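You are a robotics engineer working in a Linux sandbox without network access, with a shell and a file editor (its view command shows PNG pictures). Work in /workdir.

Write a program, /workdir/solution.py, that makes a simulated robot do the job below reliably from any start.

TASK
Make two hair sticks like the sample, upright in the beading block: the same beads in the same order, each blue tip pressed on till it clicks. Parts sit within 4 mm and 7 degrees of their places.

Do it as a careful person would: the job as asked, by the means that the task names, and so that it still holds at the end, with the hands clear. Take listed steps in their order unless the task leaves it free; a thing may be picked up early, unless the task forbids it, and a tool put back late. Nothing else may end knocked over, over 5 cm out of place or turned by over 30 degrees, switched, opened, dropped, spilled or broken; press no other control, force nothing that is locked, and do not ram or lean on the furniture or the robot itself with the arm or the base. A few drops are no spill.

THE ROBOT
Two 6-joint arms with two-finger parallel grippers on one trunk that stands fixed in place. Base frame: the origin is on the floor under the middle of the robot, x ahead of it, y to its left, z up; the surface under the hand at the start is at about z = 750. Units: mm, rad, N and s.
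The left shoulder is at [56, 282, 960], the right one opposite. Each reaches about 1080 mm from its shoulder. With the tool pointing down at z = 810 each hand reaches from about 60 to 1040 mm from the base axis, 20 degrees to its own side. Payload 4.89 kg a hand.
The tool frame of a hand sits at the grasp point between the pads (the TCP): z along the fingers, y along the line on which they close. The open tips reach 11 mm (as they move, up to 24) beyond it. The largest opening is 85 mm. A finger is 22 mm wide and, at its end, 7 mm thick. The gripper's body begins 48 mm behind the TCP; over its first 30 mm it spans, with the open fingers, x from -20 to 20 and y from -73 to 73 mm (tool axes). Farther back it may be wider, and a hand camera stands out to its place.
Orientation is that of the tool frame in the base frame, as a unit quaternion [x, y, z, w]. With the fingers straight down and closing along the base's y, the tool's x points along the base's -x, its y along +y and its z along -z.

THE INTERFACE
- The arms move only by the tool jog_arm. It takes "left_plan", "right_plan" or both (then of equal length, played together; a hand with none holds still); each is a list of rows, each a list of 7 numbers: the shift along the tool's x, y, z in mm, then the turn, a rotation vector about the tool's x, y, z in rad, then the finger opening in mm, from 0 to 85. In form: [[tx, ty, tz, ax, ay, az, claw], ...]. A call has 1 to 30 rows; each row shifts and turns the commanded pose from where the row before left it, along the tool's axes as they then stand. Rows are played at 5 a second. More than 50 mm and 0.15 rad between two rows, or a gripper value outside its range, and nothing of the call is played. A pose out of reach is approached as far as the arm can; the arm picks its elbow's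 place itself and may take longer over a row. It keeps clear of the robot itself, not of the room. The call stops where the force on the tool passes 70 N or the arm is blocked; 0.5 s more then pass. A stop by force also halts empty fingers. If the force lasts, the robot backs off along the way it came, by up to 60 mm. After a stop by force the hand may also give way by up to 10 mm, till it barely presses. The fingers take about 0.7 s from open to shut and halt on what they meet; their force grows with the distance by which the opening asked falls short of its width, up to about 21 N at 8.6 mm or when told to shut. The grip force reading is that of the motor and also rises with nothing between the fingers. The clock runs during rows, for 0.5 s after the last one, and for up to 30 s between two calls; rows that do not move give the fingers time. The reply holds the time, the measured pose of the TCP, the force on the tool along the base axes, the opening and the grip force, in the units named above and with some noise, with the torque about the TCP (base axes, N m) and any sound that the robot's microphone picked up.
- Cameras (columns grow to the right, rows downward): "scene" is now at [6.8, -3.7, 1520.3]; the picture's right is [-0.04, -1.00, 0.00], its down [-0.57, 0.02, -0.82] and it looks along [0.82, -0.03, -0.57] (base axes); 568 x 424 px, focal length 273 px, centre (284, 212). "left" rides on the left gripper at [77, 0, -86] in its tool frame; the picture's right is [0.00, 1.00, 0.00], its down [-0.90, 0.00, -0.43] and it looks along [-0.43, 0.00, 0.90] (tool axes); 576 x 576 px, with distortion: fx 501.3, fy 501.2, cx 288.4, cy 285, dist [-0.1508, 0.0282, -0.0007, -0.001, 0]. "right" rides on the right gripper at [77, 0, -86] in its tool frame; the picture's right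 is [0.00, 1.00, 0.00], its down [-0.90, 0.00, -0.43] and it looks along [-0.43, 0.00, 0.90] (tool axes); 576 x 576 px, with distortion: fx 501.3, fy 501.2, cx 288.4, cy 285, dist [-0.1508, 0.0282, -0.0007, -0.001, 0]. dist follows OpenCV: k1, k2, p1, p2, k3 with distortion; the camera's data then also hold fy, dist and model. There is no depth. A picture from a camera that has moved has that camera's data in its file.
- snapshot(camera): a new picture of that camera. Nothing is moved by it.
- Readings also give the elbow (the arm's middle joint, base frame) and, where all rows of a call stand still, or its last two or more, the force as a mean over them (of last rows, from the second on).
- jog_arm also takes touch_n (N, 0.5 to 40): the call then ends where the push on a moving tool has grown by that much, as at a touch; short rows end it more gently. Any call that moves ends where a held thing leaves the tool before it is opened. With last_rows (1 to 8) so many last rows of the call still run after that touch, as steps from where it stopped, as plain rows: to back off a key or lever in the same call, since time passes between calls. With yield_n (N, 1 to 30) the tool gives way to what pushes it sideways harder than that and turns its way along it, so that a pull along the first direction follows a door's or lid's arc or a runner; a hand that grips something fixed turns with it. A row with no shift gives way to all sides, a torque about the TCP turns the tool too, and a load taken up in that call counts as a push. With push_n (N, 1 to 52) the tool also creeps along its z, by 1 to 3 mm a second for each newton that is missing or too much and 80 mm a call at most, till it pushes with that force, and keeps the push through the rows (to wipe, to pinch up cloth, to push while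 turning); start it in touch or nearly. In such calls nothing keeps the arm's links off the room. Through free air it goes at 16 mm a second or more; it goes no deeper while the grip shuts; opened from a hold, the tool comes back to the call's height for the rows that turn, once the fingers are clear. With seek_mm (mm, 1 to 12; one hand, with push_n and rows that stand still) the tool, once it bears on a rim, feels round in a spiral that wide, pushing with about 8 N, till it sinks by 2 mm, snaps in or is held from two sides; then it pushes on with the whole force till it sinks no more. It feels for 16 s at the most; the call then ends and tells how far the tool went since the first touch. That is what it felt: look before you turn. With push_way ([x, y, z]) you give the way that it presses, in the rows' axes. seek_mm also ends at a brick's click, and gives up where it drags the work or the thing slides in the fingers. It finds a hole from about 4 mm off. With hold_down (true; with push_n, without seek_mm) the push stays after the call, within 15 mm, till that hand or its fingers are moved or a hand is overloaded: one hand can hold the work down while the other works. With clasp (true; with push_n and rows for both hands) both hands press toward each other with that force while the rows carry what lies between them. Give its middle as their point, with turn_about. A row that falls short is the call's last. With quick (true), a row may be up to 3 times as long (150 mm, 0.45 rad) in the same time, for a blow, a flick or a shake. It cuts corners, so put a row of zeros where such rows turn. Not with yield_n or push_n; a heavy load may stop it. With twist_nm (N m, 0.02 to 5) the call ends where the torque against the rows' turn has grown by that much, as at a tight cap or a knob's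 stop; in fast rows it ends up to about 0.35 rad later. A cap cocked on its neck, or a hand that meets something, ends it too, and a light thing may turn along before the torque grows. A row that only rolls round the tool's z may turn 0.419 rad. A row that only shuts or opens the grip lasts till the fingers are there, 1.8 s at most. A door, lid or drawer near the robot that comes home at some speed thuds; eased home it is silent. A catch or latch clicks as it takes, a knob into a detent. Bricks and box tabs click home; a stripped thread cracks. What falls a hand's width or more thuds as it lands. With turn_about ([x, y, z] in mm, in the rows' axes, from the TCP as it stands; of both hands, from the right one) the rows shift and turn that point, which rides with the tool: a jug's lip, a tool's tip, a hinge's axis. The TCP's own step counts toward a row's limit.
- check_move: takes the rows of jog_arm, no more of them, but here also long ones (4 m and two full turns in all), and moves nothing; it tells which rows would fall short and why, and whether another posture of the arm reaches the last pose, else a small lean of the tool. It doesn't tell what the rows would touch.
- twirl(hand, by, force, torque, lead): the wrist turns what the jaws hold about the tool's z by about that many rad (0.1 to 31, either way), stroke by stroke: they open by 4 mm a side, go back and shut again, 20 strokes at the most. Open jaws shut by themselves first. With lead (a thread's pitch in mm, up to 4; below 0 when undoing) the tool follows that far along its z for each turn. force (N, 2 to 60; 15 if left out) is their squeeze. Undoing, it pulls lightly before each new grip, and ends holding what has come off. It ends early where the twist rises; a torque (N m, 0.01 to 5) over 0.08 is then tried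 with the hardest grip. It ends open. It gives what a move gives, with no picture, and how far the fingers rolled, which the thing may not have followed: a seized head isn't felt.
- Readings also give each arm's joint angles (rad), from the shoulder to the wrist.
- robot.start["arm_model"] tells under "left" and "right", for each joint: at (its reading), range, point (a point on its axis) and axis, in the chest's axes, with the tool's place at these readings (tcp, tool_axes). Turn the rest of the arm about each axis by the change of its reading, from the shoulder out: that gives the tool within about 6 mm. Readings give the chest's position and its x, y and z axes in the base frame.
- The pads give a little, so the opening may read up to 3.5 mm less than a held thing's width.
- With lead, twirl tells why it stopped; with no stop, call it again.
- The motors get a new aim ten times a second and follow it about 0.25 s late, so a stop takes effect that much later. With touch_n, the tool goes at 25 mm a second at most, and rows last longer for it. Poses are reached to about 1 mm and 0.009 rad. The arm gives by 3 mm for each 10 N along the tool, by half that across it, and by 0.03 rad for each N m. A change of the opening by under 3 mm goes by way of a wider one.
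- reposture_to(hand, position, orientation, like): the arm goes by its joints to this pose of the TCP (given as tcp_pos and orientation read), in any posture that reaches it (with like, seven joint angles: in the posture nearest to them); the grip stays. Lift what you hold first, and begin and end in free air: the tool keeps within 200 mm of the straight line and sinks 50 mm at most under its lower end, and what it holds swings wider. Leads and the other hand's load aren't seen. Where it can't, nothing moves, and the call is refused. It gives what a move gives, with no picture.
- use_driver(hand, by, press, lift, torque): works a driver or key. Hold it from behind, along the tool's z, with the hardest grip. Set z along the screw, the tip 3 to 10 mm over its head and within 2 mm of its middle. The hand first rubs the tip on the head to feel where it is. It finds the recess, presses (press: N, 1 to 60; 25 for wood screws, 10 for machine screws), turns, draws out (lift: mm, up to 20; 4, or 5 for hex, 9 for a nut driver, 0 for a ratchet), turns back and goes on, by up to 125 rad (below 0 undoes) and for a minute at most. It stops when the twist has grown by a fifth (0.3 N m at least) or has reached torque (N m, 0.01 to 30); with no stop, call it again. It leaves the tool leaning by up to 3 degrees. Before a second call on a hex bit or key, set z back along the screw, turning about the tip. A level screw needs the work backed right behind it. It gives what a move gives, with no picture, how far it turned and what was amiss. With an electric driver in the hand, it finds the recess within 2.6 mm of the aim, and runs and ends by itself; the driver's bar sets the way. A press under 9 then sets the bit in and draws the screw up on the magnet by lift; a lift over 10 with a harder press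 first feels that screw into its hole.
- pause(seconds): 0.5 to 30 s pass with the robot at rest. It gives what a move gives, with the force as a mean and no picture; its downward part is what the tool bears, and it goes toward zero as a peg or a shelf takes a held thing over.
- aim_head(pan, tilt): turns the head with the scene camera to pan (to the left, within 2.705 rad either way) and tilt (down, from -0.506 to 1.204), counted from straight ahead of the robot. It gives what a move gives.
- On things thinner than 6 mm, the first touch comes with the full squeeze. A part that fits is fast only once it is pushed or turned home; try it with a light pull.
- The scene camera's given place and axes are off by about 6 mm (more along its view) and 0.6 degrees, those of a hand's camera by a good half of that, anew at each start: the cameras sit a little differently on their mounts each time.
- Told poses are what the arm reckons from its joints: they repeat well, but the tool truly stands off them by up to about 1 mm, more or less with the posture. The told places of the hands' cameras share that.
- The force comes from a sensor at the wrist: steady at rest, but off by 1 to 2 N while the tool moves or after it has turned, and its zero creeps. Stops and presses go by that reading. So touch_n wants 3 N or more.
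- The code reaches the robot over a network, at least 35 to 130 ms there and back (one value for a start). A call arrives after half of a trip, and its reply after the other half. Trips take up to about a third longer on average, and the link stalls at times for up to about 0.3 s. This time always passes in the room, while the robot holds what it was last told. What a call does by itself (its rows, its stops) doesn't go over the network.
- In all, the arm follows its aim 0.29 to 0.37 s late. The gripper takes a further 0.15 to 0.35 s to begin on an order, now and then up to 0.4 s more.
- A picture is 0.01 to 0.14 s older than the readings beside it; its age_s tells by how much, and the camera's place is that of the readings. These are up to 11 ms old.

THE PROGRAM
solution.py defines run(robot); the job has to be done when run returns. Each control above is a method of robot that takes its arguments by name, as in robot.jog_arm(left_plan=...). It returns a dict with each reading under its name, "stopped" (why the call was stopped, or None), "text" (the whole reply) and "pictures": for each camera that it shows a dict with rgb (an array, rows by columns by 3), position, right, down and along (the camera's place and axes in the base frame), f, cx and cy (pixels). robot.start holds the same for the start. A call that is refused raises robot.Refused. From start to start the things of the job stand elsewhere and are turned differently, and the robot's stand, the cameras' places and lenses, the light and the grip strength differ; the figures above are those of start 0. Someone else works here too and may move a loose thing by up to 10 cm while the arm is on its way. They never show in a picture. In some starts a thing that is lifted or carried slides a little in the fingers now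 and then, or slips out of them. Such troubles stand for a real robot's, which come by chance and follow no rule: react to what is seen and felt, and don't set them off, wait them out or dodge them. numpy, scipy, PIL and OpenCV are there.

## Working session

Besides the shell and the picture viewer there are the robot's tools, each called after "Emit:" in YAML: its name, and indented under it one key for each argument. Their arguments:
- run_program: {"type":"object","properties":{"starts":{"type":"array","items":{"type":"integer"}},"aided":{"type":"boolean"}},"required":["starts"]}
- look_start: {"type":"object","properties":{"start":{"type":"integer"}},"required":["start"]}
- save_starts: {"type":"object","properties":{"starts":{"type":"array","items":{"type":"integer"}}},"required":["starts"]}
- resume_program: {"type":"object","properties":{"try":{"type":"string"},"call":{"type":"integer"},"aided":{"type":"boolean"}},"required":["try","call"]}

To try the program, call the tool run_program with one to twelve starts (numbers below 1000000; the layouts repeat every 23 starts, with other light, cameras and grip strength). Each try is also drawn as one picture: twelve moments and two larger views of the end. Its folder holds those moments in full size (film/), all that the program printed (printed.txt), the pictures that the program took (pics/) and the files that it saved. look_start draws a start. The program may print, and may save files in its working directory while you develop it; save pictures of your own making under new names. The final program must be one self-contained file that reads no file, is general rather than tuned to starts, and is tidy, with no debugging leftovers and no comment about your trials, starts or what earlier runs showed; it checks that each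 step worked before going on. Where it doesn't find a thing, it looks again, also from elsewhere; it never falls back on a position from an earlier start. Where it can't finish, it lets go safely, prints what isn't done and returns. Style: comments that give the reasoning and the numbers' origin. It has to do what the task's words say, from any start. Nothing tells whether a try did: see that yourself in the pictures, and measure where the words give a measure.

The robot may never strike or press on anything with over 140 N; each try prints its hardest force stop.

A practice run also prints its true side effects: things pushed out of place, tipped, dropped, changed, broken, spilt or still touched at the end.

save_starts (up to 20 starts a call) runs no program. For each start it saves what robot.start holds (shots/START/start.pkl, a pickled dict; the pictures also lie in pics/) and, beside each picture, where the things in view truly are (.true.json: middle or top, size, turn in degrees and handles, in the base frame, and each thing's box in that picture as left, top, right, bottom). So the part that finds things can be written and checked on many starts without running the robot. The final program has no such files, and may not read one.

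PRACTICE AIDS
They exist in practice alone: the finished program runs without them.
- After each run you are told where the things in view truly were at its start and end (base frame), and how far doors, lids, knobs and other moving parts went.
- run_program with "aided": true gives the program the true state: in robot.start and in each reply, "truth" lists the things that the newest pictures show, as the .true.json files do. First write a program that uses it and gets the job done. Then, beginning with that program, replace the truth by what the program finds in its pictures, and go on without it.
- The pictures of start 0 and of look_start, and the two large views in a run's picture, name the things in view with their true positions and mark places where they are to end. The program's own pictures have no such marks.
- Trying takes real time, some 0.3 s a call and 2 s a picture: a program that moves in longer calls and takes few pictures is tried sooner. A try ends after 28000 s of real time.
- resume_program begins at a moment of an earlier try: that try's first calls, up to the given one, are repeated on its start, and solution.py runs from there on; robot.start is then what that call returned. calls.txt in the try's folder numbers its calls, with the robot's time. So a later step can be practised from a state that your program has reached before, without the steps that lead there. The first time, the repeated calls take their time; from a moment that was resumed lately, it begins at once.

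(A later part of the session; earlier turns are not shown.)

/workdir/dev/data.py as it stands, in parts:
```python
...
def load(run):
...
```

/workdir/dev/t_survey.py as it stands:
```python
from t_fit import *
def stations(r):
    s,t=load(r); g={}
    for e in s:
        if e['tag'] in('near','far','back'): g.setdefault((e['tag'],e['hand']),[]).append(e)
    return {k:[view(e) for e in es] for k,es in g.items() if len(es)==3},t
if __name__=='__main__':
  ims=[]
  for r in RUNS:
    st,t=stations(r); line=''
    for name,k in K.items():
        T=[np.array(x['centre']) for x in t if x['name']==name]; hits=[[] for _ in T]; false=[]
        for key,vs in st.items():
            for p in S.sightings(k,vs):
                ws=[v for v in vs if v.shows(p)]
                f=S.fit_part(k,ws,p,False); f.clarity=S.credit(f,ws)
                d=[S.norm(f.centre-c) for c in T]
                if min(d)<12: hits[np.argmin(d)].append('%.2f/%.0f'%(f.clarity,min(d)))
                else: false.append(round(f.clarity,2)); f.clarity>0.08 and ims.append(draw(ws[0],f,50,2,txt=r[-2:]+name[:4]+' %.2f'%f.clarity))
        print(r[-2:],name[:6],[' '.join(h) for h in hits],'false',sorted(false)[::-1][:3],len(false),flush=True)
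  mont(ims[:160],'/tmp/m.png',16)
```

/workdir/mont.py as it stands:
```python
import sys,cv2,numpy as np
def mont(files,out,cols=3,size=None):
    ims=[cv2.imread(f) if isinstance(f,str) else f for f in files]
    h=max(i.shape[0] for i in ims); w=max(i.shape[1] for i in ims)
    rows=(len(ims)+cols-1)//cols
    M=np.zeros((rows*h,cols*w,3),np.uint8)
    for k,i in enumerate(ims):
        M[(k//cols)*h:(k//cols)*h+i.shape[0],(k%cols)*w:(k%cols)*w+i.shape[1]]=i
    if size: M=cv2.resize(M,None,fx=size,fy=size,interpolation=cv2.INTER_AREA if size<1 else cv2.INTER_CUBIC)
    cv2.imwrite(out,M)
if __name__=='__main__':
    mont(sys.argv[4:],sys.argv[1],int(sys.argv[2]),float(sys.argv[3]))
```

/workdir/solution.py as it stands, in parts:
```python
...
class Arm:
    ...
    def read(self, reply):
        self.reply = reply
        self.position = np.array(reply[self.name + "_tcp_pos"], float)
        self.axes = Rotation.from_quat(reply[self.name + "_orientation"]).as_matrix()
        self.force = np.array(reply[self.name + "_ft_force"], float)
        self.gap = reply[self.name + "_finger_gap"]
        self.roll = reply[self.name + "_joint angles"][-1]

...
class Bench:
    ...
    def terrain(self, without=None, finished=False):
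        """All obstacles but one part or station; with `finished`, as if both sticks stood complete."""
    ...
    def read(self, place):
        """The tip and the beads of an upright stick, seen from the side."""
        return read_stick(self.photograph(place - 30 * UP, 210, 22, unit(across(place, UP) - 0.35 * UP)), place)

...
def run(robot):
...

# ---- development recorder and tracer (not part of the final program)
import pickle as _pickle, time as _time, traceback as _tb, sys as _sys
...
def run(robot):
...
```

```bash
cd /workdir && cat src/i_bench.py src/j_job.py
```

```text
# ---------------------------------------------------------------------------
# What is where on the table
# ---------------------------------------------------------------------------
# The jig as boxes round the block's centre: ranges away from the robot and along the block, and the top.
JIG = ([((-160, 90), (-230, 230), BOARD_Z), ((-30, 30), (-70, 70), BLOCK_Z),
        ((-39, 39), (-21, 21), BOARD_Z + 10), ((-21, 21), (-79, 79), BOARD_Z + 10)]  # cleats
       + [((x - 13, x + 13), (y - 4.5, y + 4.5), BOARD_Z + 17) for x in (-130, -83) for y in (-1, 49)])  # rests
SAFE_Z = 965.0  # nothing stands taller than a finished stick on its stand
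UNSEEN_Z = 870.0  # what no picture covers is taken to be as tall as a cup
# Where the cameras look, relative to the block, and from how far.
OVERVIEW = [(-330, 400, 600), (-40, 300, 450), (-350, 0, 600), (-110, 0, 420), (50, 30, 370),
            (-40, -280, 450), (-330, -400, 600)]


class Bench:
    """The robot's knowledge of the table, and the looking that keeps it fresh."""

    def __init__(self, robot):
        self.arms = left, right = Arm(robot, "left"), Arm(robot, "right")
        left.other, right.other = right, left
        self.stations = []
        self.loose = []  # parts seen lying about; some may prove to be look-alikes
        self.look_alikes = []
        self.clutter = np.zeros((0, 3))  # points on all other things
        self.unseen = np.ones(Terrain.SHAPE, bool)
        self.sample = None  # the centre of the sample's tip
        self.jig = Terrain(TABLE_Z)

    def on_jig(self, away, along, z=TABLE_Z):
        """Base-frame points from coordinates round the block's centre."""
        right, left = (station.hole for station in self.stations)
        lengthwise = across(left - right, UP)
        return (at_height((left + right) / 2, z) + np.multiply.outer(along, lengthwise)
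                + np.multiply.outer(away, np.cross(lengthwise, UP)))

    def terrain(self, without=None, finished=False):
        """All obstacles but one part or station; with `finished`, as if both sticks stood complete."""
        if self.sample is None:
            return Terrain(SAFE_Z)
        terrain = Terrain(np.maximum(self.jig.heights, self.unseen * UNSEEN_Z))
        terrain.scatter(self.clutter, 1)
        # Glass and cloth show up only in patches, so tall things get a wide berth.
        strange = (self.clutter[:, 2] > BLOCK_Z) & (norm((self.clutter - self.sample)[:, :2]) > 45)
        terrain.scatter(self.clutter[strange], 15)
        terrain.add(self.sample, self.sample[2] + 12, 14)
        for part in self.loose:
            if part is not without and part.credit > 0.25 and not (finished and part.kind is STICK):
                terrain.add(part.surface, part.top, 1)
        for station in self.stations:
            if station is not without and (station.built or finished):
                terrain.add(station.hole, PIN_Z + 12 * (finished or TIP in station.built), 7)
                terrain.add(station.hole, PIN_Z - (8 if finished else station.depth), 13)
        return terrain

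    def take_turn(self, arm):
        """Get the other arm out of the way."""
        if not arm.other.parked:
            arm.other.travel(self.terrain(), *arm.other.parking)

    def photograph(self, target, distance, spread, wanted=-UP):
        """Three pictures of a target, by the arm that is better placed; from farther off where need be."""
        terrain = self.terrain()
        options = []
        for farther in (1, 1.3, 1.7):
            for arm in self.arms:
                cost, positions, axes = arm.viewpoint(terrain, target, distance * farther, spread * farther, wanted)
                cost += 0.3 * arm.parked + 2 * (farther - 1) - arm.side * target[1] / 600
                options.append((cost, arm, positions, axes))
            cost, arm, positions, axes = min(options, key=lambda option: option[0])
            if cost < 1:
                break
        if positions is None:
            raise Setback(f"no camera can get a view of {target.round()}")
        self.take_turn(arm)
        views = []
        for position in positions:
            arm.travel(terrain, position, axes, OPEN)
            views.append(arm.look())
        return views

    # The first look round.

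    def find_block(self):
        """The block's holes, roughly, from high above the table."""
        for x, y in itertools.product((620, 720, 480), (60, -200, 300)):
            arm = self.arms[y < 0]
            self.take_turn(arm)
            arm.travel(self.terrain(), np.array([x, y, 1060.0]), tool_axes(np.array([0.0, 1, 0]), 0), OPEN)
            holes = see_holes(arm.look())
            if holes is not None:
                return holes
        raise Setback("the beading block is not to be seen")

    def calibrate(self, arm, middle):
        """Calibrate an arm's camera by rolling it about its line of sight to the block. Returns the holes."""
        terrain = self.terrain()
        outward = across(middle - arm.shoulder, UP)
        swerve, slant, roll = grid(np.array([-30, 0, 30]) * DEG, np.arange(14, 45, 10) * DEG, np.arange(0, 360, 15) * DEG)
        sight = np.sin(slant)[:, None] * (turn(np.outer(swerve, UP)) @ outward) - np.outer(np.cos(slant), UP)
        right = across(heading(roll), sight)
        choices = np.stack([right, np.cross(sight, right), sight], -1) @ CAMERA_AXES
        poses = []
        for distance, count in ((300, 4), (440, 2)):  # two distances tell a turned camera from a shifted one
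            positions, axes = arm.outlooks(terrain, middle, distance, choices)
            rolls = arm.posture(positions[:, 0], axes).roll
            for wanted in np.linspace(-2.4, 2.4, count) * count / 4 if len(axes) else []:
                best = np.argmin(abs(rolls - wanted) + 3 * (axes @ CAMERA_AXES[2])[:, 2])
                poses.append((rolls[best], positions[best, 0], axes[best]))
        self.take_turn(arm)
        seen = []
        for _, position, axes in sorted(poses, key=lambda pose: pose[0]):
            arm.travel(terrain, position, axes, OPEN)
            view = arm.look()
            holes = see_holes(view)
            if holes is not None:
                seen.append((view, holes))
        if len(seen) < 3:
            raise Setback(f"the {arm.name} camera does not see the block's holes well")
        mount, holes, misfit = solve_mount(seen)
        if misfit > 0.5:
            raise Setback(f"the {arm.name} camera's pictures of the block do not agree")
        wood = np.median([view.colours(np.linspace(*holes, 12)[2:-2], 2) for view, _ in seen], (0, 1))
        arm.mount, arm.balance = mount, arm.balance * LIGHT_WOOD * wood[1] / wood
        return holes

    def set_up(self):
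        middle = self.find_block().mean(0)
        holes = np.mean([self.calibrate(arm, middle) for arm in self.arms], 0)
        self.stations = [Station(at_height(hole, BLOCK_Z)) for hole in holes]
        for away, along, top in JIG:
            self.jig.add(self.on_jig(*grid(away, along)), top)

    def survey(self):
        """Photograph the table round the block: loose parts, the sample, and all that is in the way."""
        x, y = np.indices(Terrain.SHAPE)[:, ::10, ::10] + Terrain.CORNER[:, None, None] + 5
        table = np.stack([x, y, np.full_like(x, TABLE_Z)], -1)
        high_tips = []
        for away, along, distance in OVERVIEW[::-1]:
            views = self.photograph(self.on_jig(away, along), distance, 35)
            self.take_stock(views, BEADS + [TIP, STICK])
            self.clutter = np.concatenate([self.clutter, relief(views, self.jig, SAFE_Z)])
            self.unseen &= ~np.all([view.shows(table) for view in views], 0).repeat(10, 0).repeat(10, 1)
            high_tips += [fit_part(TIP, [view for view in views if view.shows(spot)] or views, spot, False)
                          for spot in sightings(TIP, views, STACK_Z + 10, SAFE_Z)]
        for part in self.loose:
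            if part.credit > 0.25:
                self.unclutter(part)
        tip = max(high_tips, key=lambda part: part.credit, default=None)
        if tip is None or tip.credit < 0.3:
            raise Setback("the sample is not to be seen")
        self.sample = tip.centre

    def read(self, place):
        """The tip and the beads of an upright stick, seen from the side."""
        return read_stick(self.photograph(place - 30 * UP, 210, 22, unit(across(place, UP) - 0.35 * UP)), place)

    # Keeping track of the loose parts.

    def take_stock(self, views, kinds):
        """Note what may be loose parts in pictures from afar."""
        for kind in kinds:
            for part in loose_parts(kind, views, self.jig, False):
                # From afar the height is vague, so slide it along the line of sight onto the ground.
                sight = part.centre - np.mean([view.place for view in views], 0)
                lift = self.jig.headroom(at_height(part.centre, part.bottom), 1) - 9 * (kind is STICK)
                part.centre = part.centre - sight / sight[2] * np.clip(lift, -12, 12)
                same = [other for other in self.loose + self.look_alikes if other.overlaps(part)]
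                if part.credit > 0.15 and all(other in self.loose and other.promise < part.promise for other in same):
                    self.loose = [other for other in self.loose if other not in same] + [part]

    def unclutter(self, part):
        """Forget the points that matching found on a part; its own shape stands in for them."""
        distance = KDTree(part.surface[:, :2]).query(self.clutter[:, :2])[0]
        self.clutter = self.clutter[(distance > 9) | (self.clutter[:, 2] > part.top + 9)]

    def examine(self, guess):
        """Look closely where a part should be. Returns it as it now lies, or None."""
        kind = guess.kind
        views = self.photograph(guess.centre, 240 if kind is STICK else 185, 42)
        self.loose.remove(guess)
        parts = [part for part in loose_parts(kind, views, self.jig, True) if part.genuine
                 and -3 < self.jig.headroom(part.surface, 1).min() + 3 * (kind is not STICK) < 16]
        part = max((part for part in parts if part.overlaps(guess)), key=lambda part: part.clarity, default=None)
        for seen in [part] * bool(part) + parts:
            if not any(seen.overlaps(other) for other in self.loose):
                self.loose.append(seen)
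        if part is None:
            return None
        if kind is not STICK and (abs(part.axis[2]) if kind in BEADS else part.axis[2]) > np.cos(11 * DEG):
            part.axis = UP  # so nearly upright that it must stand on its face
        room = self.jig.headroom(at_height(part.centre, part.bottom), 1)
        if abs(room) < 2.5:  # it rests on the ground, whose height is known better than its own
            part.centre = part.centre - room * UP

        def close(points):
            return (norm((points - part.centre)[:, :2]) < 55) & np.all([view.shows(points) for view in views], 0)

        fresh = relief(views, self.jig, BLOCK_Z + 10)
        stale = close(self.clutter) & (self.clutter[:, 2] < BLOCK_Z)
        self.clutter = np.concatenate([self.clutter[~stale], fresh[fresh[:, 2] < BLOCK_Z]])
        for other in self.loose:
            if other.credit > 0.25:
                self.unclutter(other)
        return part

    def locate(self, kind):
        """A loose part of a kind, freshly measured. If none is where it was, the table is searched anew."""
        last = self.on_jig(0, 0)
        searches = []
        for slant in ((0, 0), (0, 0.35), (0, -0.35)):  # from above, then from both sides
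            searches += [(self.on_jig(away, along), distance, unit([*slant, -1])) for away, along, distance in OVERVIEW]
        for _ in range(len(searches) + 12):
            guesses = [part for part in self.loose if part.kind is kind]
            if guesses:
                guess = max(guesses, key=lambda part: part.promise)
                part = self.examine(guess)
                if part is not None:
                    return part
                if guess.promise > 0.8:
                    last = guess.centre
                else:
                    self.look_alikes.append(guess)
            elif searches:
                ahead = searches[:(len(searches) - 1) % len(OVERVIEW) + 1]
                target, distance, wanted = searches.pop(int(np.argmin([norm(search[0] - last) for search in ahead])))
                self.take_stock(self.photograph(target, distance, 35, wanted), [kind])
        raise Missing(f"no loose {kind.name} is to be seen")

    def free_spots(self, arm, terrain):
        """Roomy places on the board to set a thing down, the nearest to an arm first."""
        spots = self.on_jig(*grid(np.arange(-135, -20, 15), np.arange(-205, 206, 15)), BOARD_Z)
        room = cv2.distanceTransform((terrain.heights < BOARD_Z + 1).astype(np.uint8), cv2.DIST_L2, 5)
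        room = room[terrain.cells(spots)]
        order = np.argsort(norm(spots - arm.position) / 12 + norm(spots - arm.shoulder) / 12 - np.minimum(room, 55))
        return spots[order[room[order] > 28]][::3]


# ---------------------------------------------------------------------------
# The work
# ---------------------------------------------------------------------------
TOUCH = 4.0  # N; the force reading is off by up to 2 N while the tool moves


def pick(bench, grasp, part):
    """Take a part off the table. On return it is in the hand, a little above its place."""
    arm, axes = grasp.arm, grasp.axes
    bench.take_turn(arm)
    arm.travel(bench.terrain(), grasp.above, axes, grasp.opening)
    # A last look: it may have been moved meanwhile, and from here the camera's errors matter least.
    view = arm.look()
    seen = judged(refine(refine(part, [view], 0.9, (1, 1, 0), 0), [view], 0.4, (0.3, 0.3, 0), 0), [view])
    shift = seen.centre - part.centre
    if seen.credit < 0.15 or norm(shift) > 3.5:
        raise Setback(f"the {part.kind.name} is no longer where it was")
    target, up = grasp.position + shift, unit(grasp.above - grasp.position)
    if arm.line(target + 5 * up, step=4, touch_n=TOUCH) or arm.line(target, step=1.2, touch_n=TOUCH):
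        if (arm.position - target) @ up > 2:
            arm.line(grasp.above)
            raise Setback(f"the fingers met something above the {part.kind.name}")
        arm.line(arm.position + up)  # they grazed the ground, and need room to close
    held = replace(in_tool(seen, arm.position, arm.axes), axis=grasp.held.axis)
    arm.set_claw(0)
    if not -3.5 < arm.gap - grasp.width < 2:  # the pads give by up to 3.5 mm
        gap = arm.gap
        arm.set_claw(grasp.opening)
        arm.line(grasp.above)
        raise Setback(f"the fingers closed to {gap:.1f} mm, which is not the {part.kind.name}")
    arm.held = held
    bench.loose.remove(part)
    arm.line(grasp.above + shift, step=10)
    check_hold(arm)


def check_hold(arm):
    if arm.gap < 2 * PIN_END.radius - 2:
        raise Setback(f"the {arm.held.kind.name} has slipped out of the fingers")


def let_go(arm):
    arm.held = None
    arm.set_claw(arm.gap + 12)


def set_down(bench, arm):
    """Put the held part on a free spot of the board."""
    terrain = bench.terrain()
    seen = fit_held(arm.held, [arm.look()])
    if seen.credit > 0.15:
        arm.held = seen
    position, axes = plan_set_down(arm, terrain, bench.free_spots(arm, terrain))
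    arm.travel(terrain, position + Grasp.LIFT * UP, axes)
    if not arm.line(position + 4 * UP, step=4, touch_n=TOUCH):
        arm.line(position - 2 * UP, step=0.8, touch_n=TOUCH)
    check_hold(arm)
    bench.loose.append(Part(arm.held.kind, arm.position + arm.axes @ arm.held.centre, arm.axes @ arm.held.axis, 9, 1))
    let_go(arm)
    arm.line(position + Grasp.LIFT * UP)


def sight_mouth(station, views):
    """Where pictures show a station's hole, or the end of its pin."""
    if not station.built:
        holes, clarities = zip(*[fit_hole(view, station.hole) for view in views])
        if min(clarities) < 0.5 or norm(holes[0] - holes[-1]) > 3:
            raise Setback("the hole is not to be seen")
        return np.mean(holes, 0)
    pin, last = fit_pin(views, station.hole, station.beads)
    if pin.clarity < 0.8 or (station.beads and last.credit < 0.15):
        raise Setback(f"the pin is not to be seen above the {last.kind.name}")
    return pin.at(PIN_END.length / 2)


def line_up(bench, arm, station):
    """Bring the held part upright to 3 mm above a station. Returns the mouth and the plan."""
    terrain = bench.terrain()
    plan = plan_delivery(arm, bench.terrain(without=station), station, arm.held)
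    if plan is None:
        raise Setback(f"the {arm.held.kind.name} cannot be brought to its place as it is held")
    # Part and mouth are seen in the same pictures, with the tool turned as it will
    # stay, so the errors of the camera and of the arm cancel.
    views = []
    for lookout in sorted(plan.lookouts, key=lambda lookout: norm(lookout - arm.position)):
        arm.travel(terrain, lookout, plan.axes)
        views.append(arm.look())
    mouth = sight_mouth(station, views)
    axes = plan.axes
    for _ in range(4):
        check_hold(arm)
        arm.held = fit_held(arm.held, views[-1:])
        if arm.held.clarity < 0.7:
            raise Setback(f"the {arm.held.kind.name} is not clearly seen in the fingers")
        if (axes @ arm.held.axis)[2] < np.cos(0.7 * DEG if arm.held.kind is STICK else 4 * DEG):
            axes = righted(axes, arm.held)
        position = over(mouth + 3 * UP, axes, arm.held)
        if norm((position - arm.aim[0])[:2]) < 0.8 and np.allclose(axes, arm.aim[1], atol=0.03):
            return mouth, plan
        depths = np.outer([-8, plan.depth], UP)
        if not arm.can_stand(bench.terrain(without=station), position - depths, np.array([axes] * 2),
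                             arm.gap + 12, 3, fingertips=False).all():
            raise Setback(f"the {arm.held.kind.name} has turned too far in the fingers")
        arm.line(position + 8 * UP, axes, step=12)
        arm.line(position, step=4, touch_n=TOUCH)
        views.append(arm.look())
    raise Setback(f"the {arm.held.kind.name} keeps sliding in the fingers")


def lower(arm, mouth, depth, step, touch=TOUCH):
    """Lower the held part until it is `depth` past a mouth or meets something. Returns how far it got."""
    level = over(mouth, arm.axes, arm.held)
    arm.line(level - depth * UP, step=step, touch_n=touch)
    return level[2] - arm.position[2]


def thread(bench, arm, station):
    """Stand the held stick in a hole, or slide the held bead down a pin."""
    kind = arm.held.kind
    mouth, plan = line_up(bench, arm, station)
    # Past this depth it can only slide on down by its own weight.
    engaged = 25 if kind is STICK else 6
    reached = lower(arm, mouth, 9, 1.0)
    if reached > 6:
        reached = lower(arm, mouth, min(plan.depth, station.depth - 2), 3.0)
    if reached < engaged and arm.gap > 3:
        lower(arm, mouth, -14, 5.0, 30)
        raise Setback(f"the {kind.name} stuck {reached:.1f} mm past the mouth")
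    let_go(arm)
    arm.line(plan.lookouts.mean(0), step=12)
    station.built.append(kind)


def press_tip(bench, arm, station):
    """Press the held tip onto a pin until it snaps."""
    mouth, plan = line_up(bench, arm, station)
    free = arm.force[2]
    lower(arm, mouth, 1, 1.0)
    # The arm gives by 3 mm for each 10 N, so the aim must go well past the seat.
    for _ in range(12):
        arm.line(arm.aim[0] - 1.5 * UP, step=0.8)
        snapped = "snap" in arm.reply["text"] or "click" in arm.reply["text"]
        if snapped or arm.force[2] - free > 28:
            break
    if not snapped:
        lower(arm, mouth, -14, 5.0, 30)
        raise Setback("the tip did not snap on")
    arm.line(arm.position)  # take the load off before the fingers open
    let_go(arm)
    arm.line(plan.lookouts.mean(0) + 10 * UP, step=12)
    station.built.append(TIP)


def recover(bench):
    """After a setback: a hand that has lost its part opens, and each hand gets clear of things."""
    for arm in bench.arms:
        if arm.held and arm.gap < 3:
            let_go(arm)
        terrain = bench.terrain()
        for _ in range(8):
            position, axes = arm.aim
            if arm.can_stand(terrain, position[None], axes[None], arm.gap, 3)[0]:
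                break
            back = 0 if arm.posture(position + 20 * UP, axes).reachable else 15
            arm.line(position + 15 * UP + back * across(arm.shoulder - position, UP), step=8)


def add(bench, station, kind):
    """Get a part of a kind and put it in place, with as many tries as is reasonable."""
    holder = None
    for attempt in range(10):
        try:
            if holder is None:
                part = bench.locate(kind)
                grasp = plan_grasp(bench.arms, bench.terrain(without=part), part, station, bench.terrain(without=station))
                if grasp is None:
                    part.clarity = 0.5
                    raise Setback(f"there is no room to grip the {kind.name} at {part.centre.round()}")
                pick(bench, grasp, part)
                if not grasp.final:
                    set_down(bench, grasp.arm)
                    continue
                holder = grasp.arm
            elif attempt % 2 == 0:
                set_down(bench, holder)
                holder = None
                continue
            (press_tip if kind is TIP else thread)(bench, holder, station)
            return
        except Missing:
            raise
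        except Setback as setback:
            print(f"Trying again: {setback}.")
            recover(bench)
            holder = next((arm for arm in bench.arms if arm.held), None)
    raise Setback(f"the {kind.name} could not be put in place")


def bring_forward(bench):
    """Move those parts into the open that standing sticks would shut in."""
    station = Station(bench.stations[0].hole, [STICK])
    for guess in list(bench.loose):
        if guess.kind is STICK or guess.promise < 0.8 or norm(guess.centre - bench.on_jig(40, 0)) > 150:
            continue
        grasp = plan_grasp(bench.arms, bench.terrain(without=guess, finished=True), replace(guess, axis=UP), station, bench.terrain())
        if grasp is None:
            try:
                part = bench.examine(guess)
                grasp = part and plan_grasp(bench.arms, bench.terrain(without=part), part, station, bench.terrain())
                if grasp:
                    pick(bench, grasp, part)
                    set_down(bench, grasp.arm)
            except Setback as setback:
                print(f"Going on: {setback}.")
                recover(bench)


def run(robot):
    bench = Bench(robot)
    bench.set_up()
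    bench.survey()
    tip, order = bench.read(bench.sample)
    print("The sample, from the collar up:", ", ".join(kind.name for kind in order))
    bring_forward(bench)
    for station in bench.stations:
        add(bench, station, STICK)
    for station in bench.stations:
        for kind in order + [TIP]:
            add(bench, station, kind)
    for station in bench.stations:
        tip, beads = bench.read(at_height(station.hole, bench.sample[2]))
        print(tip.centre, [kind.name for kind in beads])
    for arm in bench.arms:
        bench.take_turn(arm)
```

```bash
cd /workdir && ls runs/010_start9 && ls runs/010_start9/pics | head -20 && ls runs/010_start9/pics | wc -l && cat runs/010_start9/pics/$(ls runs/010_start9/pics | grep json | sed -n 8p) && cat dev/data.py && cat dev/t_fit.py | head -60; head -c 1500 runs/010_start9/calls.txt; du -sh runs; df -h . | tail -1
```

```text
calls.txt
film
film.png
log.pkl
pics
printed.txt
solution.py
trace.txt
000_left.json
000_left.png
000_right.json
000_right.png
000_scene.json
000_scene.png
004_left.json
004_left.png
007_left.json
007_left.png
009_left.json
009_left.png
012_left.json
012_left.png
015_left.json
015_left.png
017_left.json
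017_left.png
020_left.json
020_left.png
248
{"position": [753.5, 129.7, 1102.2], "right": [-0.6731, 0.704, -0.2265], "down": [0.7052, 0.7032, 0.0899], "along": [0.2226, -0.0993, -0.9698], "f": 501.3, "cx": 288.4, "cy": 285.0, "fy": 501.2, "dist": [-0.1508, 0.0282, -0.0007, -0.001, 0], "model": "radial", "age_s": 0.111}# loads a recorded tour
import pickle,json,glob,os,cv2,numpy as np
def load(run):
    log,truth=pickle.load(open(f'{run}/log.pkl','rb'))
    snaps=[e for e in log if e[0]=='snapshot']
    files=sorted(f for f in glob.glob(f'{run}/pics/*.png') if not os.path.basename(f).startswith('000_'))
    assert len(files)==len(snaps),(len(files),len(snaps))
    out=[]
    gap={'left':85,'right':85}
    k=0
    for e in log:
        for h in gap:
            if h+'_finger_gap' in e[3]: gap[h]=e[3][h+'_finger_gap']
        if 'left_tcp_pos' in e[3]: last=e[3]
        if e[0]=='snapshot':
            f=files[k]; k+=1
            j=json.load(open(f[:-4]+'.json')); j['rgb']=cv2.imread(f)[:,:,::-1]
            out.append(dict(tag=e[1],hand=e[2]['camera'],pic=j,gap=gap.get(e[2]['camera'],85),file=f,reply=e[3],last=last,run=run))
    return out,truth
RUNS=sorted(glob.glob('/workdir/runs/00[89]_start*'))

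import types
def view(e,cal=True):
    import lib as S
    m,b=np.zeros(6),np.ones(3)
    if cal is True: m,b,_=pickle.load(open('/workdir/dev/mounts.pkl','rb'))[e['run'],e['hand']]
    elif cal: m,b=cal
    return S.View(e['pic'],types.SimpleNamespace(balance=b,mount=m,gap=e['gap'],position=np.array(e['last'][e['hand']+'_tcp_pos'])))
import sys,time,pickle; sys.path.insert(0,'/workdir/dev'); sys.path.insert(0,'/workdir')
from data import *
from mont import mont
import lib as S
np.set_printoptions(precision=2,suppress=True,linewidth=150)
K=dict(zip(['barrel bead','disc bead','round bead','small bead','pointed tip'],S.BEADS+[S.TIP]))
def draw(v,p,size=76,z=2.4,txt=''):
    u=v.project(p.centre); c=cv2.getRectSubPix(np.ascontiguousarray(np.clip(v.rgb[:,:,::-1],0,255).astype(np.uint8)),(size,size),(float(u[0]),float(u[1])))
    c=cv2.resize(c,None,fx=z,fy=z,interpolation=cv2.INTER_CUBIC)
    cs=[S.outline(p.kind,v,p.centre[None],p.axis[None])[0]]+[S.circle(p.centre+e*(p.kind.length/2-d)*p.axis,p.axis,r,16) for r,d,w in S.BORE_RIMS for e in p.kind.bored_ends if e*p.axis@(v.place-p.centre)>0]
    for q in np.concatenate(cs):
        x=(v.project(q)-u+size/2)*z-.5; cv2.circle(c,tuple(np.round(x*8).astype(int)),5,(255,0,255),-1,cv2.LINE_AA,3)
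    cv2.putText(c,txt,(2,12),0,0.4,(0,255,255)); return c
def cases():
    for r in RUNS:
        s,t=load(r); g={}
        for e in s:
            if e['tag'][0]=='part': g.setdefault(str(e['tag']),[]).append(e)
        for es in g.values():
            if len(es)==3: yield r,[x for x in t if x['centre']==es[0]['tag'][2]][0],[view(e) for e in es]
if __name__=='__main__':
    ims=[]; out=[]; E=[]
    for r,tr,vs in cases():
        k=K[tr['name']]; c=np.array(tr['centre']); t0=time.time()
        ss=[p for p in S.sightings(k,vs,744,832) if S.norm(p-c)<15]; t1=time.time()
        if not ss: print(r[-7:],tr['name'],c,'NOT SIGHTED'); ss=[c+1]
        p=S.fit_part(k,vs,ss[0]); tilt=np.degrees(np.arccos(p.axis[2])); tt=tr['tilt']
        if k is not S.TIP: tilt=min(tilt,180-tilt); tt=min(tt,180-tt)
        out.append((p.centre,p.axis))
        E.append([*(p.centre-c),abs(tilt-tt),p.clarity,time.time()-t1])
        if abs(tilt-tt)>3 or S.norm(p.centre-c)>1.8: print(r[-7:],tr['name'][:6],ss[0]-c,p.centre-c,tt,round(tilt-tt,1),round(p.clarity,2),round(p.bottom,1),'t',round(t1-t0,1),round(time.time()-t1,1))
        if tt or abs(tilt-tt)>3: ims.append(draw(vs[1],p,txt=r[-2:]+' %.0f %.0f'%(tt,tilt)))
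    print(np.mean(E,0),np.std(E,0),np.min(E,0)); mont(ims,'/tmp/m.png',8); pickle.dump(out,open('/tmp/fits.pkl','wb'))
1 3.0 s jog_arm
2 6.0 s jog_arm
3 6.1 s snapshot
4 12.8 s jog_arm
5 12.9 s snapshot
6 16.5 s jog_arm
7 16.6 s snapshot
8 20.0 s jog_arm
9 20.1 s snapshot
10 25.3 s jog_arm
11 25.4 s snapshot
12 28.7 s jog_arm
13 28.8 s snapshot
14 31.8 s jog_arm
15 31.9 s snapshot
16 36.6 s jog_arm
17 43.2 s jog_arm
18 43.3 s snapshot
19 46.4 s jog_arm
20 46.5 s snapshot
21 49.7 s jog_arm
22 49.8 s snapshot
23 55.1 s jog_arm
24 55.2 s snapshot
25 58.9 s jog_arm
26 59.0 s snapshot
27 61.8 s jog_arm
28 61.9 s snapshot
29 67.8 s jog_arm
30 67.9 s snapshot
31 69.5 s jog_arm
32 69.5 s snapshot
33 71.1 s jog_arm
34 71.2 s snapshot
35 78.0 s jog_arm
36 78.1 s snapshot
37 79.6 s jog_arm
38 79.7 s snapshot
39 81.3 s jog_arm
40 81.4 s snapshot
41 90.9 s jog_arm
42 95.3 s jog_arm
43 95.4 s snapshot
44 96.9 s jog_arm
45 97.0 s snapshot
46 98.6 s jog_arm
47 98.7 s snapshot
48 109.2 s jog_arm
49 109.3 s snapshot
50 110.9 s jog_arm
51 111.0 s snapshot
52 112.5 s jog_arm
53 112.6 s snapshot
54 121.6 s jog_arm
55 121.7 s snapshot
56 123.2 s jog_arm
57 123.3 s snapshot
58 124.9 s jog_arm
59 125.0 s snapshot
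60 133.6 s jog_arm
61 133.7 s snapshot
62 135.2 s jog_arm
63 135.3 s snapshot
64 136.9 s jog_arm
65 137.0 s snapshot
66 143.3 s jog_arm
67 143.3 s snapshot
68 144.9 s jog_arm
69 145.0 s snapshot
70 146.6 s jog_arm
71 146.7 s snapshot
72 156.1 s jog_arm
73 156.2 s snapshot
74 157.5 s jog_arm
75 157.6 s snapshot
76 159.0 s jog_arm
77 159.1 s snapshot
78 174.4 s jog_arm
79 174.5 s snapshot
80 176.1 s jog_arm
8376M	runs
/dev/vda        252G  1.9G   80G   3% /
```

```bash
cd /workdir && cat > dev/replay.py <<'EOF'
# replays a recorded run offline up to a call; returns the program's module and the live frames
import sys,pickle,json,glob,os,cv2,types,re,numpy as np
np.set_printoptions(precision=2,suppress=True,linewidth=200)
class Stop(BaseException): pass
def pictures(run):
    return sorted((f for f in glob.glob(f'{run}/pics/*.png') if not os.path.basename(f).startswith('000_')),key=lambda f:int(os.path.basename(f).split('_')[0]))
def picture(f):
    j=json.load(open(f[:-4]+'.json')); j['rgb']=cv2.imread(f)[:,:,::-1]; return j
def replay(run,upto):
    log,start=pickle.load(open(f'{run}/log.pkl','rb'))[:2]; files=iter(pictures(run))
    src=open(f'{run}/solution.py').read().split('# ---- development')[0]
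    M=types.ModuleType('lib'); sys.modules['lib']=M; exec(compile(src,f'{run}/solution.py','exec'),M.__dict__)
    out={}
    class R:
        Refused=type('Refused',(Exception,),{}); n=0
        def __getattr__(s,name):
            def g(**k):
                if s.n>=min(upto,len(log)):
                    fr=sys._getframe(1)
                    while fr: out[fr.f_code.co_name]=dict(fr.f_locals); fr=fr.f_back
                    raise Stop
                e=log[s.n]; s.n+=1; assert e[0]==name,(s.n,e[0],name); d=dict(e[3])
                if name=='snapshot': d['pictures']={k['camera']:picture(next(files))}
                return d
            return g
    r=R(); r.start=start
    try: M.run(r)
    except Stop: pass
    return M,out
EOF
cat > /tmp/a.py <<'EOF'
import sys; sys.path.insert(0,'/workdir/dev')
from replay import *
S,fr=replay('/workdir/runs/010_start9',83)
b=fr['run']['bench']
for a in b.arms: a.robot=None; a.reply=None
pickle.dump(b,open('/tmp/b.pkl','wb'))
h=b.terrain().heights
im=cv2.applyColorMap(np.clip((h-748)*1.6,0,255).astype(np.uint8),cv2.COLORMAP_TURBO)[::-1,::-1]
cv2.imwrite('/tmp/m.png',cv2.resize(im,None,fx=.7,fy=.7))
EOF
time python3 /tmp/a.py
```

```text
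The sample, from the collar up: red bead, white bead, green bead, yellow bead
real	1m5.160s
user	1m1.099s
sys	0m5.858s
```

View /tmp/m.png

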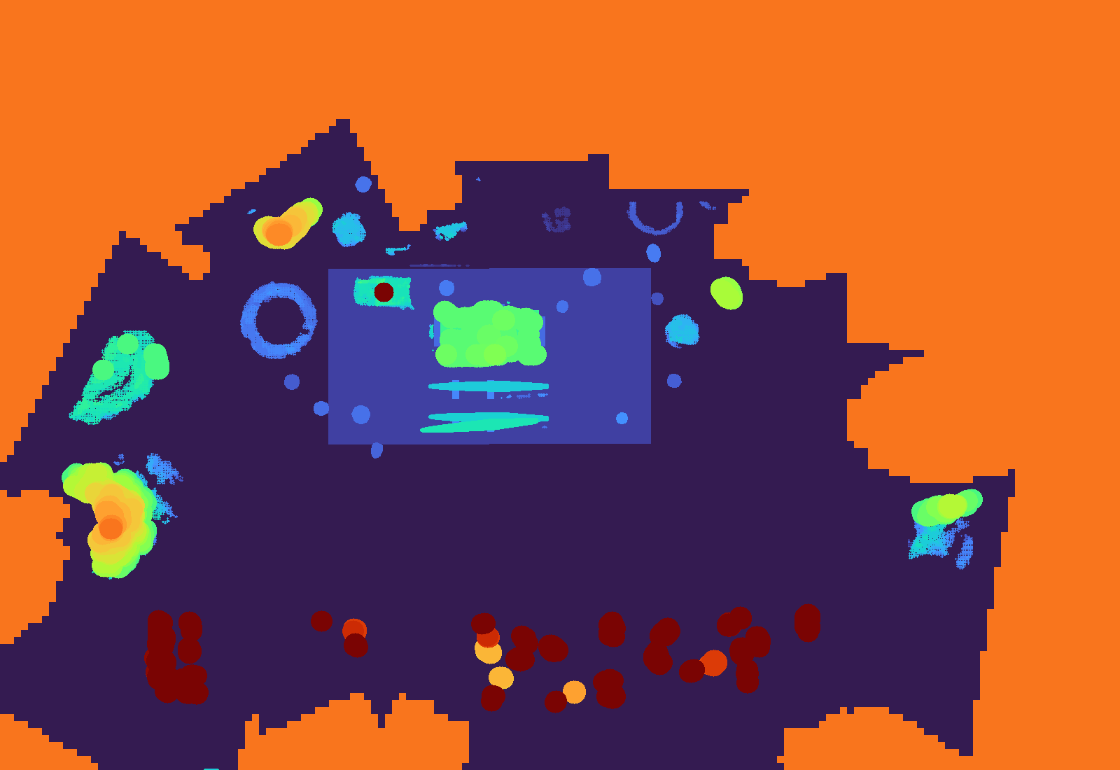

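```bash
cd /workdir && python3 - <<'EOF'
import sys; sys.path.insert(0,'dev')
from replay import *
from mont import mont
f=pictures('runs/010_start9')
print([os.path.basename(x) for x in f[13:34:3]])
mont([cv2.resize(cv2.imread(x),None,fx=.62,fy=.62,interpolation=cv2.INTER_AREA) for x in f[13:37:3]],'/tmp/m.png',4)
EOF
python3 - <<'EOF'
import json,glob,numpy as np
names={}
for s in range(23):
    fs=glob.glob(f'/workdir/shots/{s}/pics/*scene.true.json')
    if not fs: print('no',s); continue
    t=json.load(open(fs[0])); t=t if isinstance(t,list) else t.get('things',t)
    if s==0: print(t[0])
    B=[np.array(x.get('centre',x.get('middle',[0,0,0]))) for x in t if 'block' in x['name']]
    for x in t:
        c=x.get('centre') or x.get('top') or x.get('middle')
        if B: names.setdefault(x['name'],[]).append((np.array(c)-B[0]*[1,1,0]).tolist()+list(x.get('size',[0,0,0])))
for n,v in names.items():
    v=np.array(v); print(n,len(v),v[:,:3].min(0).round(),v[:,:3].max(0).round(),v[:,3:].max(0))
EOF
```

```text
['040_right.png', '047_right.png', '055_left.png', '063_left.png', '070_left.png', '077_left.png', '084_left.png']
{'name': 'hair stick', 'centre': [695.0, 50.0, 774.0], 'size': [14.0, 14.0, 169.0], 'yaw': 0.0, 'tilt': 90, 'foot_top_z': [766.0, 782.0], 'box': [238, 272, 285, 276]}
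```

View /tmp/m.png

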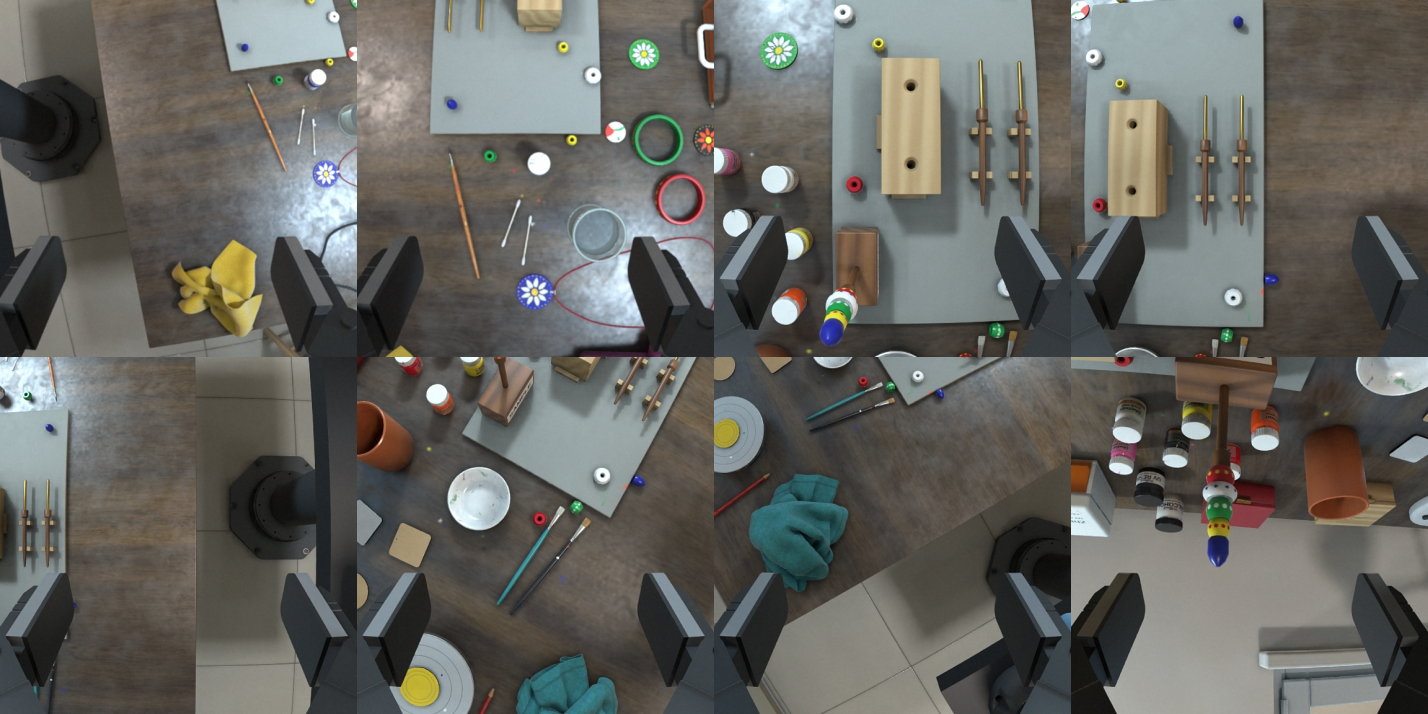

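```bash
cd /workdir && python3 - <<'EOF'
import json,glob,numpy as np
for s in range(23):
    t=json.load(open(glob.glob(f'/workdir/shots/{s}/pics/*scene.true.json')[0])); t=t if isinstance(t,list) else t.get('things',t)
    st=sorted(x['centre'] for x in t if x['name']=='hair stick'); B=np.array([st[0][0]+130,st[0][1],0])
    if s==0: print({x['name'] for x in t})
    print(s,B[:2],' '.join('%s(%d,%d%s)'%(x['name'][:1],*(np.array(x['centre'])-B)[:2],',t%d'%x['tilt'] if x['tilt'] else '') for x in t if 'bead' in x['name'] or 'tip' in x['name']))
EOF
cat dev/t_relief.py; cat dev/fake.py | head -70
```

```text
{'barrel bead', 'pointed tip', 'sample', 'flat paint brush', 'resin brush', 'painted t-shirt', 'mixing dish', 'hair stick', 'round bead', 'small bead', 'disc bead'}
0 [825.  50.] b(-56,132) d(-166,146,t41) r(-107,191) b(28,215) d(80,14) r(26,-215) s(74,-136) p(-35,96) p(-107,-108)
1 [825. 100.] b(-80,296,t24) d(2,211) r(-122,196) b(-173,-137,t65) d(70,-40) r(27,-206) p(-196,-9,t98) p(-52,-275)
2 [825. 150.] b(-27,98) d(0,195) r(29,-148) s(83,3) b(71,78) d(50,-203) r(-144,-218) s(-137,-172) p(-173,-33,t96) p(-13,-170)
3 [875. -50.] b(70,67) d(-78,267,t17) r(28,-95) b(-145,-200) d(22,-181) r(70,-199) s(19,-218) p(-148,171) p(-53,-200)
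4 [875. 150.] b(-30,118) d(-149,295) r(-204,-77,t69) s(-70,141) b(-100,-218) d(60,-165) r(79,51) s(-48,-116) p(57,-111)
5 [875. -50.] b(-68,280,t115) d(-77,-129) r(-56,162) s(-136,217) b(-53,46) d(63,-165) r(-135,-240) s(54,-116) p(-82,228)
6 [875. -50.] b(-126,-110) d(83,29) r(-83,-111) s(-86,200) b(-149,-270) d(-146,166) r(-103,-205) s(34,-91) p(-84,159) p(41,-190)
7 [925. 150.] b(7,215) d(-166,-69,t41) r(-65,-136) s(-158,280,t180) d(-60,-178) s(-55,-297) p(-181,-117,t90) p(-92,-252,t90)
8 [825.   0.] b(-135,196) d(2,196) r(-98,-160) s(-97,244,t112) b(83,-165) d(-35,-112) r(-66,-296) s(-20,137) p(-156,148) p(-115,-227)
9 [825. 100.] b(-72,282) d(-119,184) r(-109,241,t91) s(35,-104) b(62,61) d(78,-145) r(-70,-263) s(47,-239) p(-171,161,t90) p(-125,-189)
10 [875.  50.] b(-150,262,t180) d(-153,187) r(-7,181) s(-83,221) b(25,-250,t115) d(40,-124) r(-82,-111) s(75,-155) p(60,64) p(-89,111)
11 [875.  51.] b(-88,171) d(-86,285,t26) r(-150,200) s(-21,150) b(-45,99) d(84,-288) r(-81,-134) s(-150,110) p(-153,161) p(-159,-152)
12 [825. 150.] b(-23,193) d(-74,215) r(-94,-123) s(82,-22) d(-88,-197) s(-126,-179) p(-203,40,t90) p(-148,-223)
13 [875. -50.] b(-9,177) d(-78,132) r(-95,226) s(-54,-61) d(-118,-288,t36) r(52,-180) s(19,-225) p(-7,-118) p(29,-110)
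14 [875. 100.] b(-1,178) d(-97,274,t25) r(75,74) s(59,-65) b(-48,-121) d(-149,201) r(-109,-191) s(9,-146) p(-63,264,t93) p(67,-127)
15 [825.   0.] b(-12,179) d(-148,-136) r(-60,248,t111) s(-124,208) b(21,-162) d(-151,-179) r(-35,-225) s(80,-72) p(-90,119) p(69,-136)
16 [825.   0.] b(-120,224) r(-70,243) s(74,-60) b(-63,-269) d(-136,-194) r(53,-152) s(6,-168) p(-21,189) p(-116,181)
17 [875. -50.] b(1,131) d(70,-143) r(-83,206) s(-139,218) d(76,-221) r(-155,-184) s(-48,145) p(-114,-126) p(-11,-224)
18 [825. 100.] b(-76,275,t30) d(-136,242,t19) r(-93,207) s(-28,134) b(52,-102) d(-87,-172) r(-43,-250) s(-171,-187,t96) p(-43,219) p(12,-142)
19 [825.  51.] b(-77,264,t65) r(-201,15,t95) s(-87,200) b(-130,172) d(-123,-267,t25) r(-50,-204) s(-126,-199) p(5,206) p(36,-162)
20 [875.   0.] b(-81,194) d(-126,129) r(-57,139) s(-153,246) b(-112,-280) d(0,112) r(-195,-176,t180) s(-12,-126) p(83,-49) p(84,78)
21 [825. 100.] b(-121,241,t96) d(-47,105) r(12,213) s(-55,-62) b(-45,-246) d(-148,-266) r(2,-146) s(-9,-95) p(-109,180) p(71,-228)
22 [825.  50.] b(-156,205) d(83,-11) r(-101,243) s(-190,39,t180) b(-89,-262,t180) d(79,-201) r(-13,-217) s(32,-190) p(-49,112) p(-101,-155)
from t_survey import *
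def show(P,B,t):
    H=np.zeros((600,1300),np.float32); ij=np.round(P[:,:2]-(B[:2]-[350,600])).astype(int); ok=((ij>=0)&(ij<H.shape)).all(1)
    np.maximum.at(H,tuple(ij[ok].T),P[ok,2]-750); H=cv2.dilate(H,np.ones((3,3)))
    im=cv2.applyColorMap(np.clip(np.sqrt(H/200)*255,0,255).astype(np.uint8),cv2.COLORMAP_TURBO); im[H==0]=0
    for x in t:
        c=np.round(np.array(x['centre'][:2])-(B[:2]-[350,600])).astype(int); cv2.circle(im,(c[1],c[0]),2,(255,255,255),-1)
    return im[::-1,::-1]

def ground(t):
    B=np.array([x['centre'] for x in t if x['name']=='beading block'][0]); G=S.Terrain(750.); G.add(B+[[-160,-230,0],[90,-230,0],[90,230,0],[-160,230,0]],758); return B,G
if __name__=='__main__':
  ims=[]
  for r in [RUNS[i] for i in (1,2)]:
    st,t=stations(r); B,G=ground(t); t0=time.time()
    P=np.concatenate([S.relief(vs,G,970) for vs in st.values()]); print(len(P),time.time()-t0)
    ims.append(show(P,B,t))
  mont(ims,'/tmp/m0.png',2,0.62); ims=[]
  for r,tr,vs in cases():
    if tr['centre'][2]>760.5 or tr['tilt'] in(0,180): continue
    B,G=ground(load(r)[1]); t0=time.time(); P=S.relief(vs,G,800); v=vs[0]
    im=np.clip(v.rgb[:,:,::-1],0,255).astype(np.uint8).copy(); u=np.round(v.project(P)).astype(int).clip(0,575)
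    im[u[:,1],u[:,0]]=cv2.applyColorMap(np.clip((P[:,2]-750)*10,0,255).astype(np.uint8)[None],cv2.COLORMAP_TURBO)[0]
    c=v.project(np.array(tr['centre'])); ims.append(cv2.getRectSubPix(im,(268,268),(float(c[0]),float(c[1]))))
  print(time.time()-t0)
  mont(ims[:18],'/tmp/m1.png',6); a,b=cv2.imread('/tmp/m0.png'),cv2.imread('/tmp/m1.png'); cv2.imwrite('/tmp/m.png',np.vstack([a[:,:1608],b]))
# kinematic stand-in to catch coding errors before a real try
import pickle,json,sys,numpy as np,time
sys.path.insert(0,'/workdir'); import solution as S
from scipy.spatial.transform import Rotation as Rot
class Fake:
    class Refused(Exception): pass
    def __init__(s,n):
        s.start=pickle.load(open(f'/workdir/shots/{n}/start.pkl','rb')); s.start['truth']=json.load(open(f'/workdir/shots/{n}/pics/000_scene.true.json'))['things']; s.d=dict(s.start); s.rows=0; s.pics=0
        s.k={h:S.Arm(s,h) for h in('left','right')}
    def jog_arm(s,**k):
        for h in('left','right'):
            p=np.array(s.d[h+'_tcp_pos']); R=Rot.from_quat(s.d[h+'_orientation']).as_matrix()
            for r in k.get(h+'_plan',[]):
                assert np.linalg.norm(r[:3])<50 and np.linalg.norm(r[3:6])<0.15,r
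                p=p+R@r[:3]; R=R@S.turn(r[3:6]); s.rows+=1; s.d[h+'_finger_gap']=r[6]
            s.d[h+'_tcp_pos']=p; s.d[h+'_orientation']=Rot.from_matrix(R).as_quat(); s.d[h+'_joint angles']=[float(s.k[h].posture(p,R).roll)]
        return dict(s.d)
    def snapshot(s,camera): s.pics+=1; return dict(s.d)
for n in map(int,sys.argv[1:]):
    t=time.time(); f=Fake(n); S.run(f); print(n,'rows',f.rows,'pics',f.pics,time.time()-t)
```

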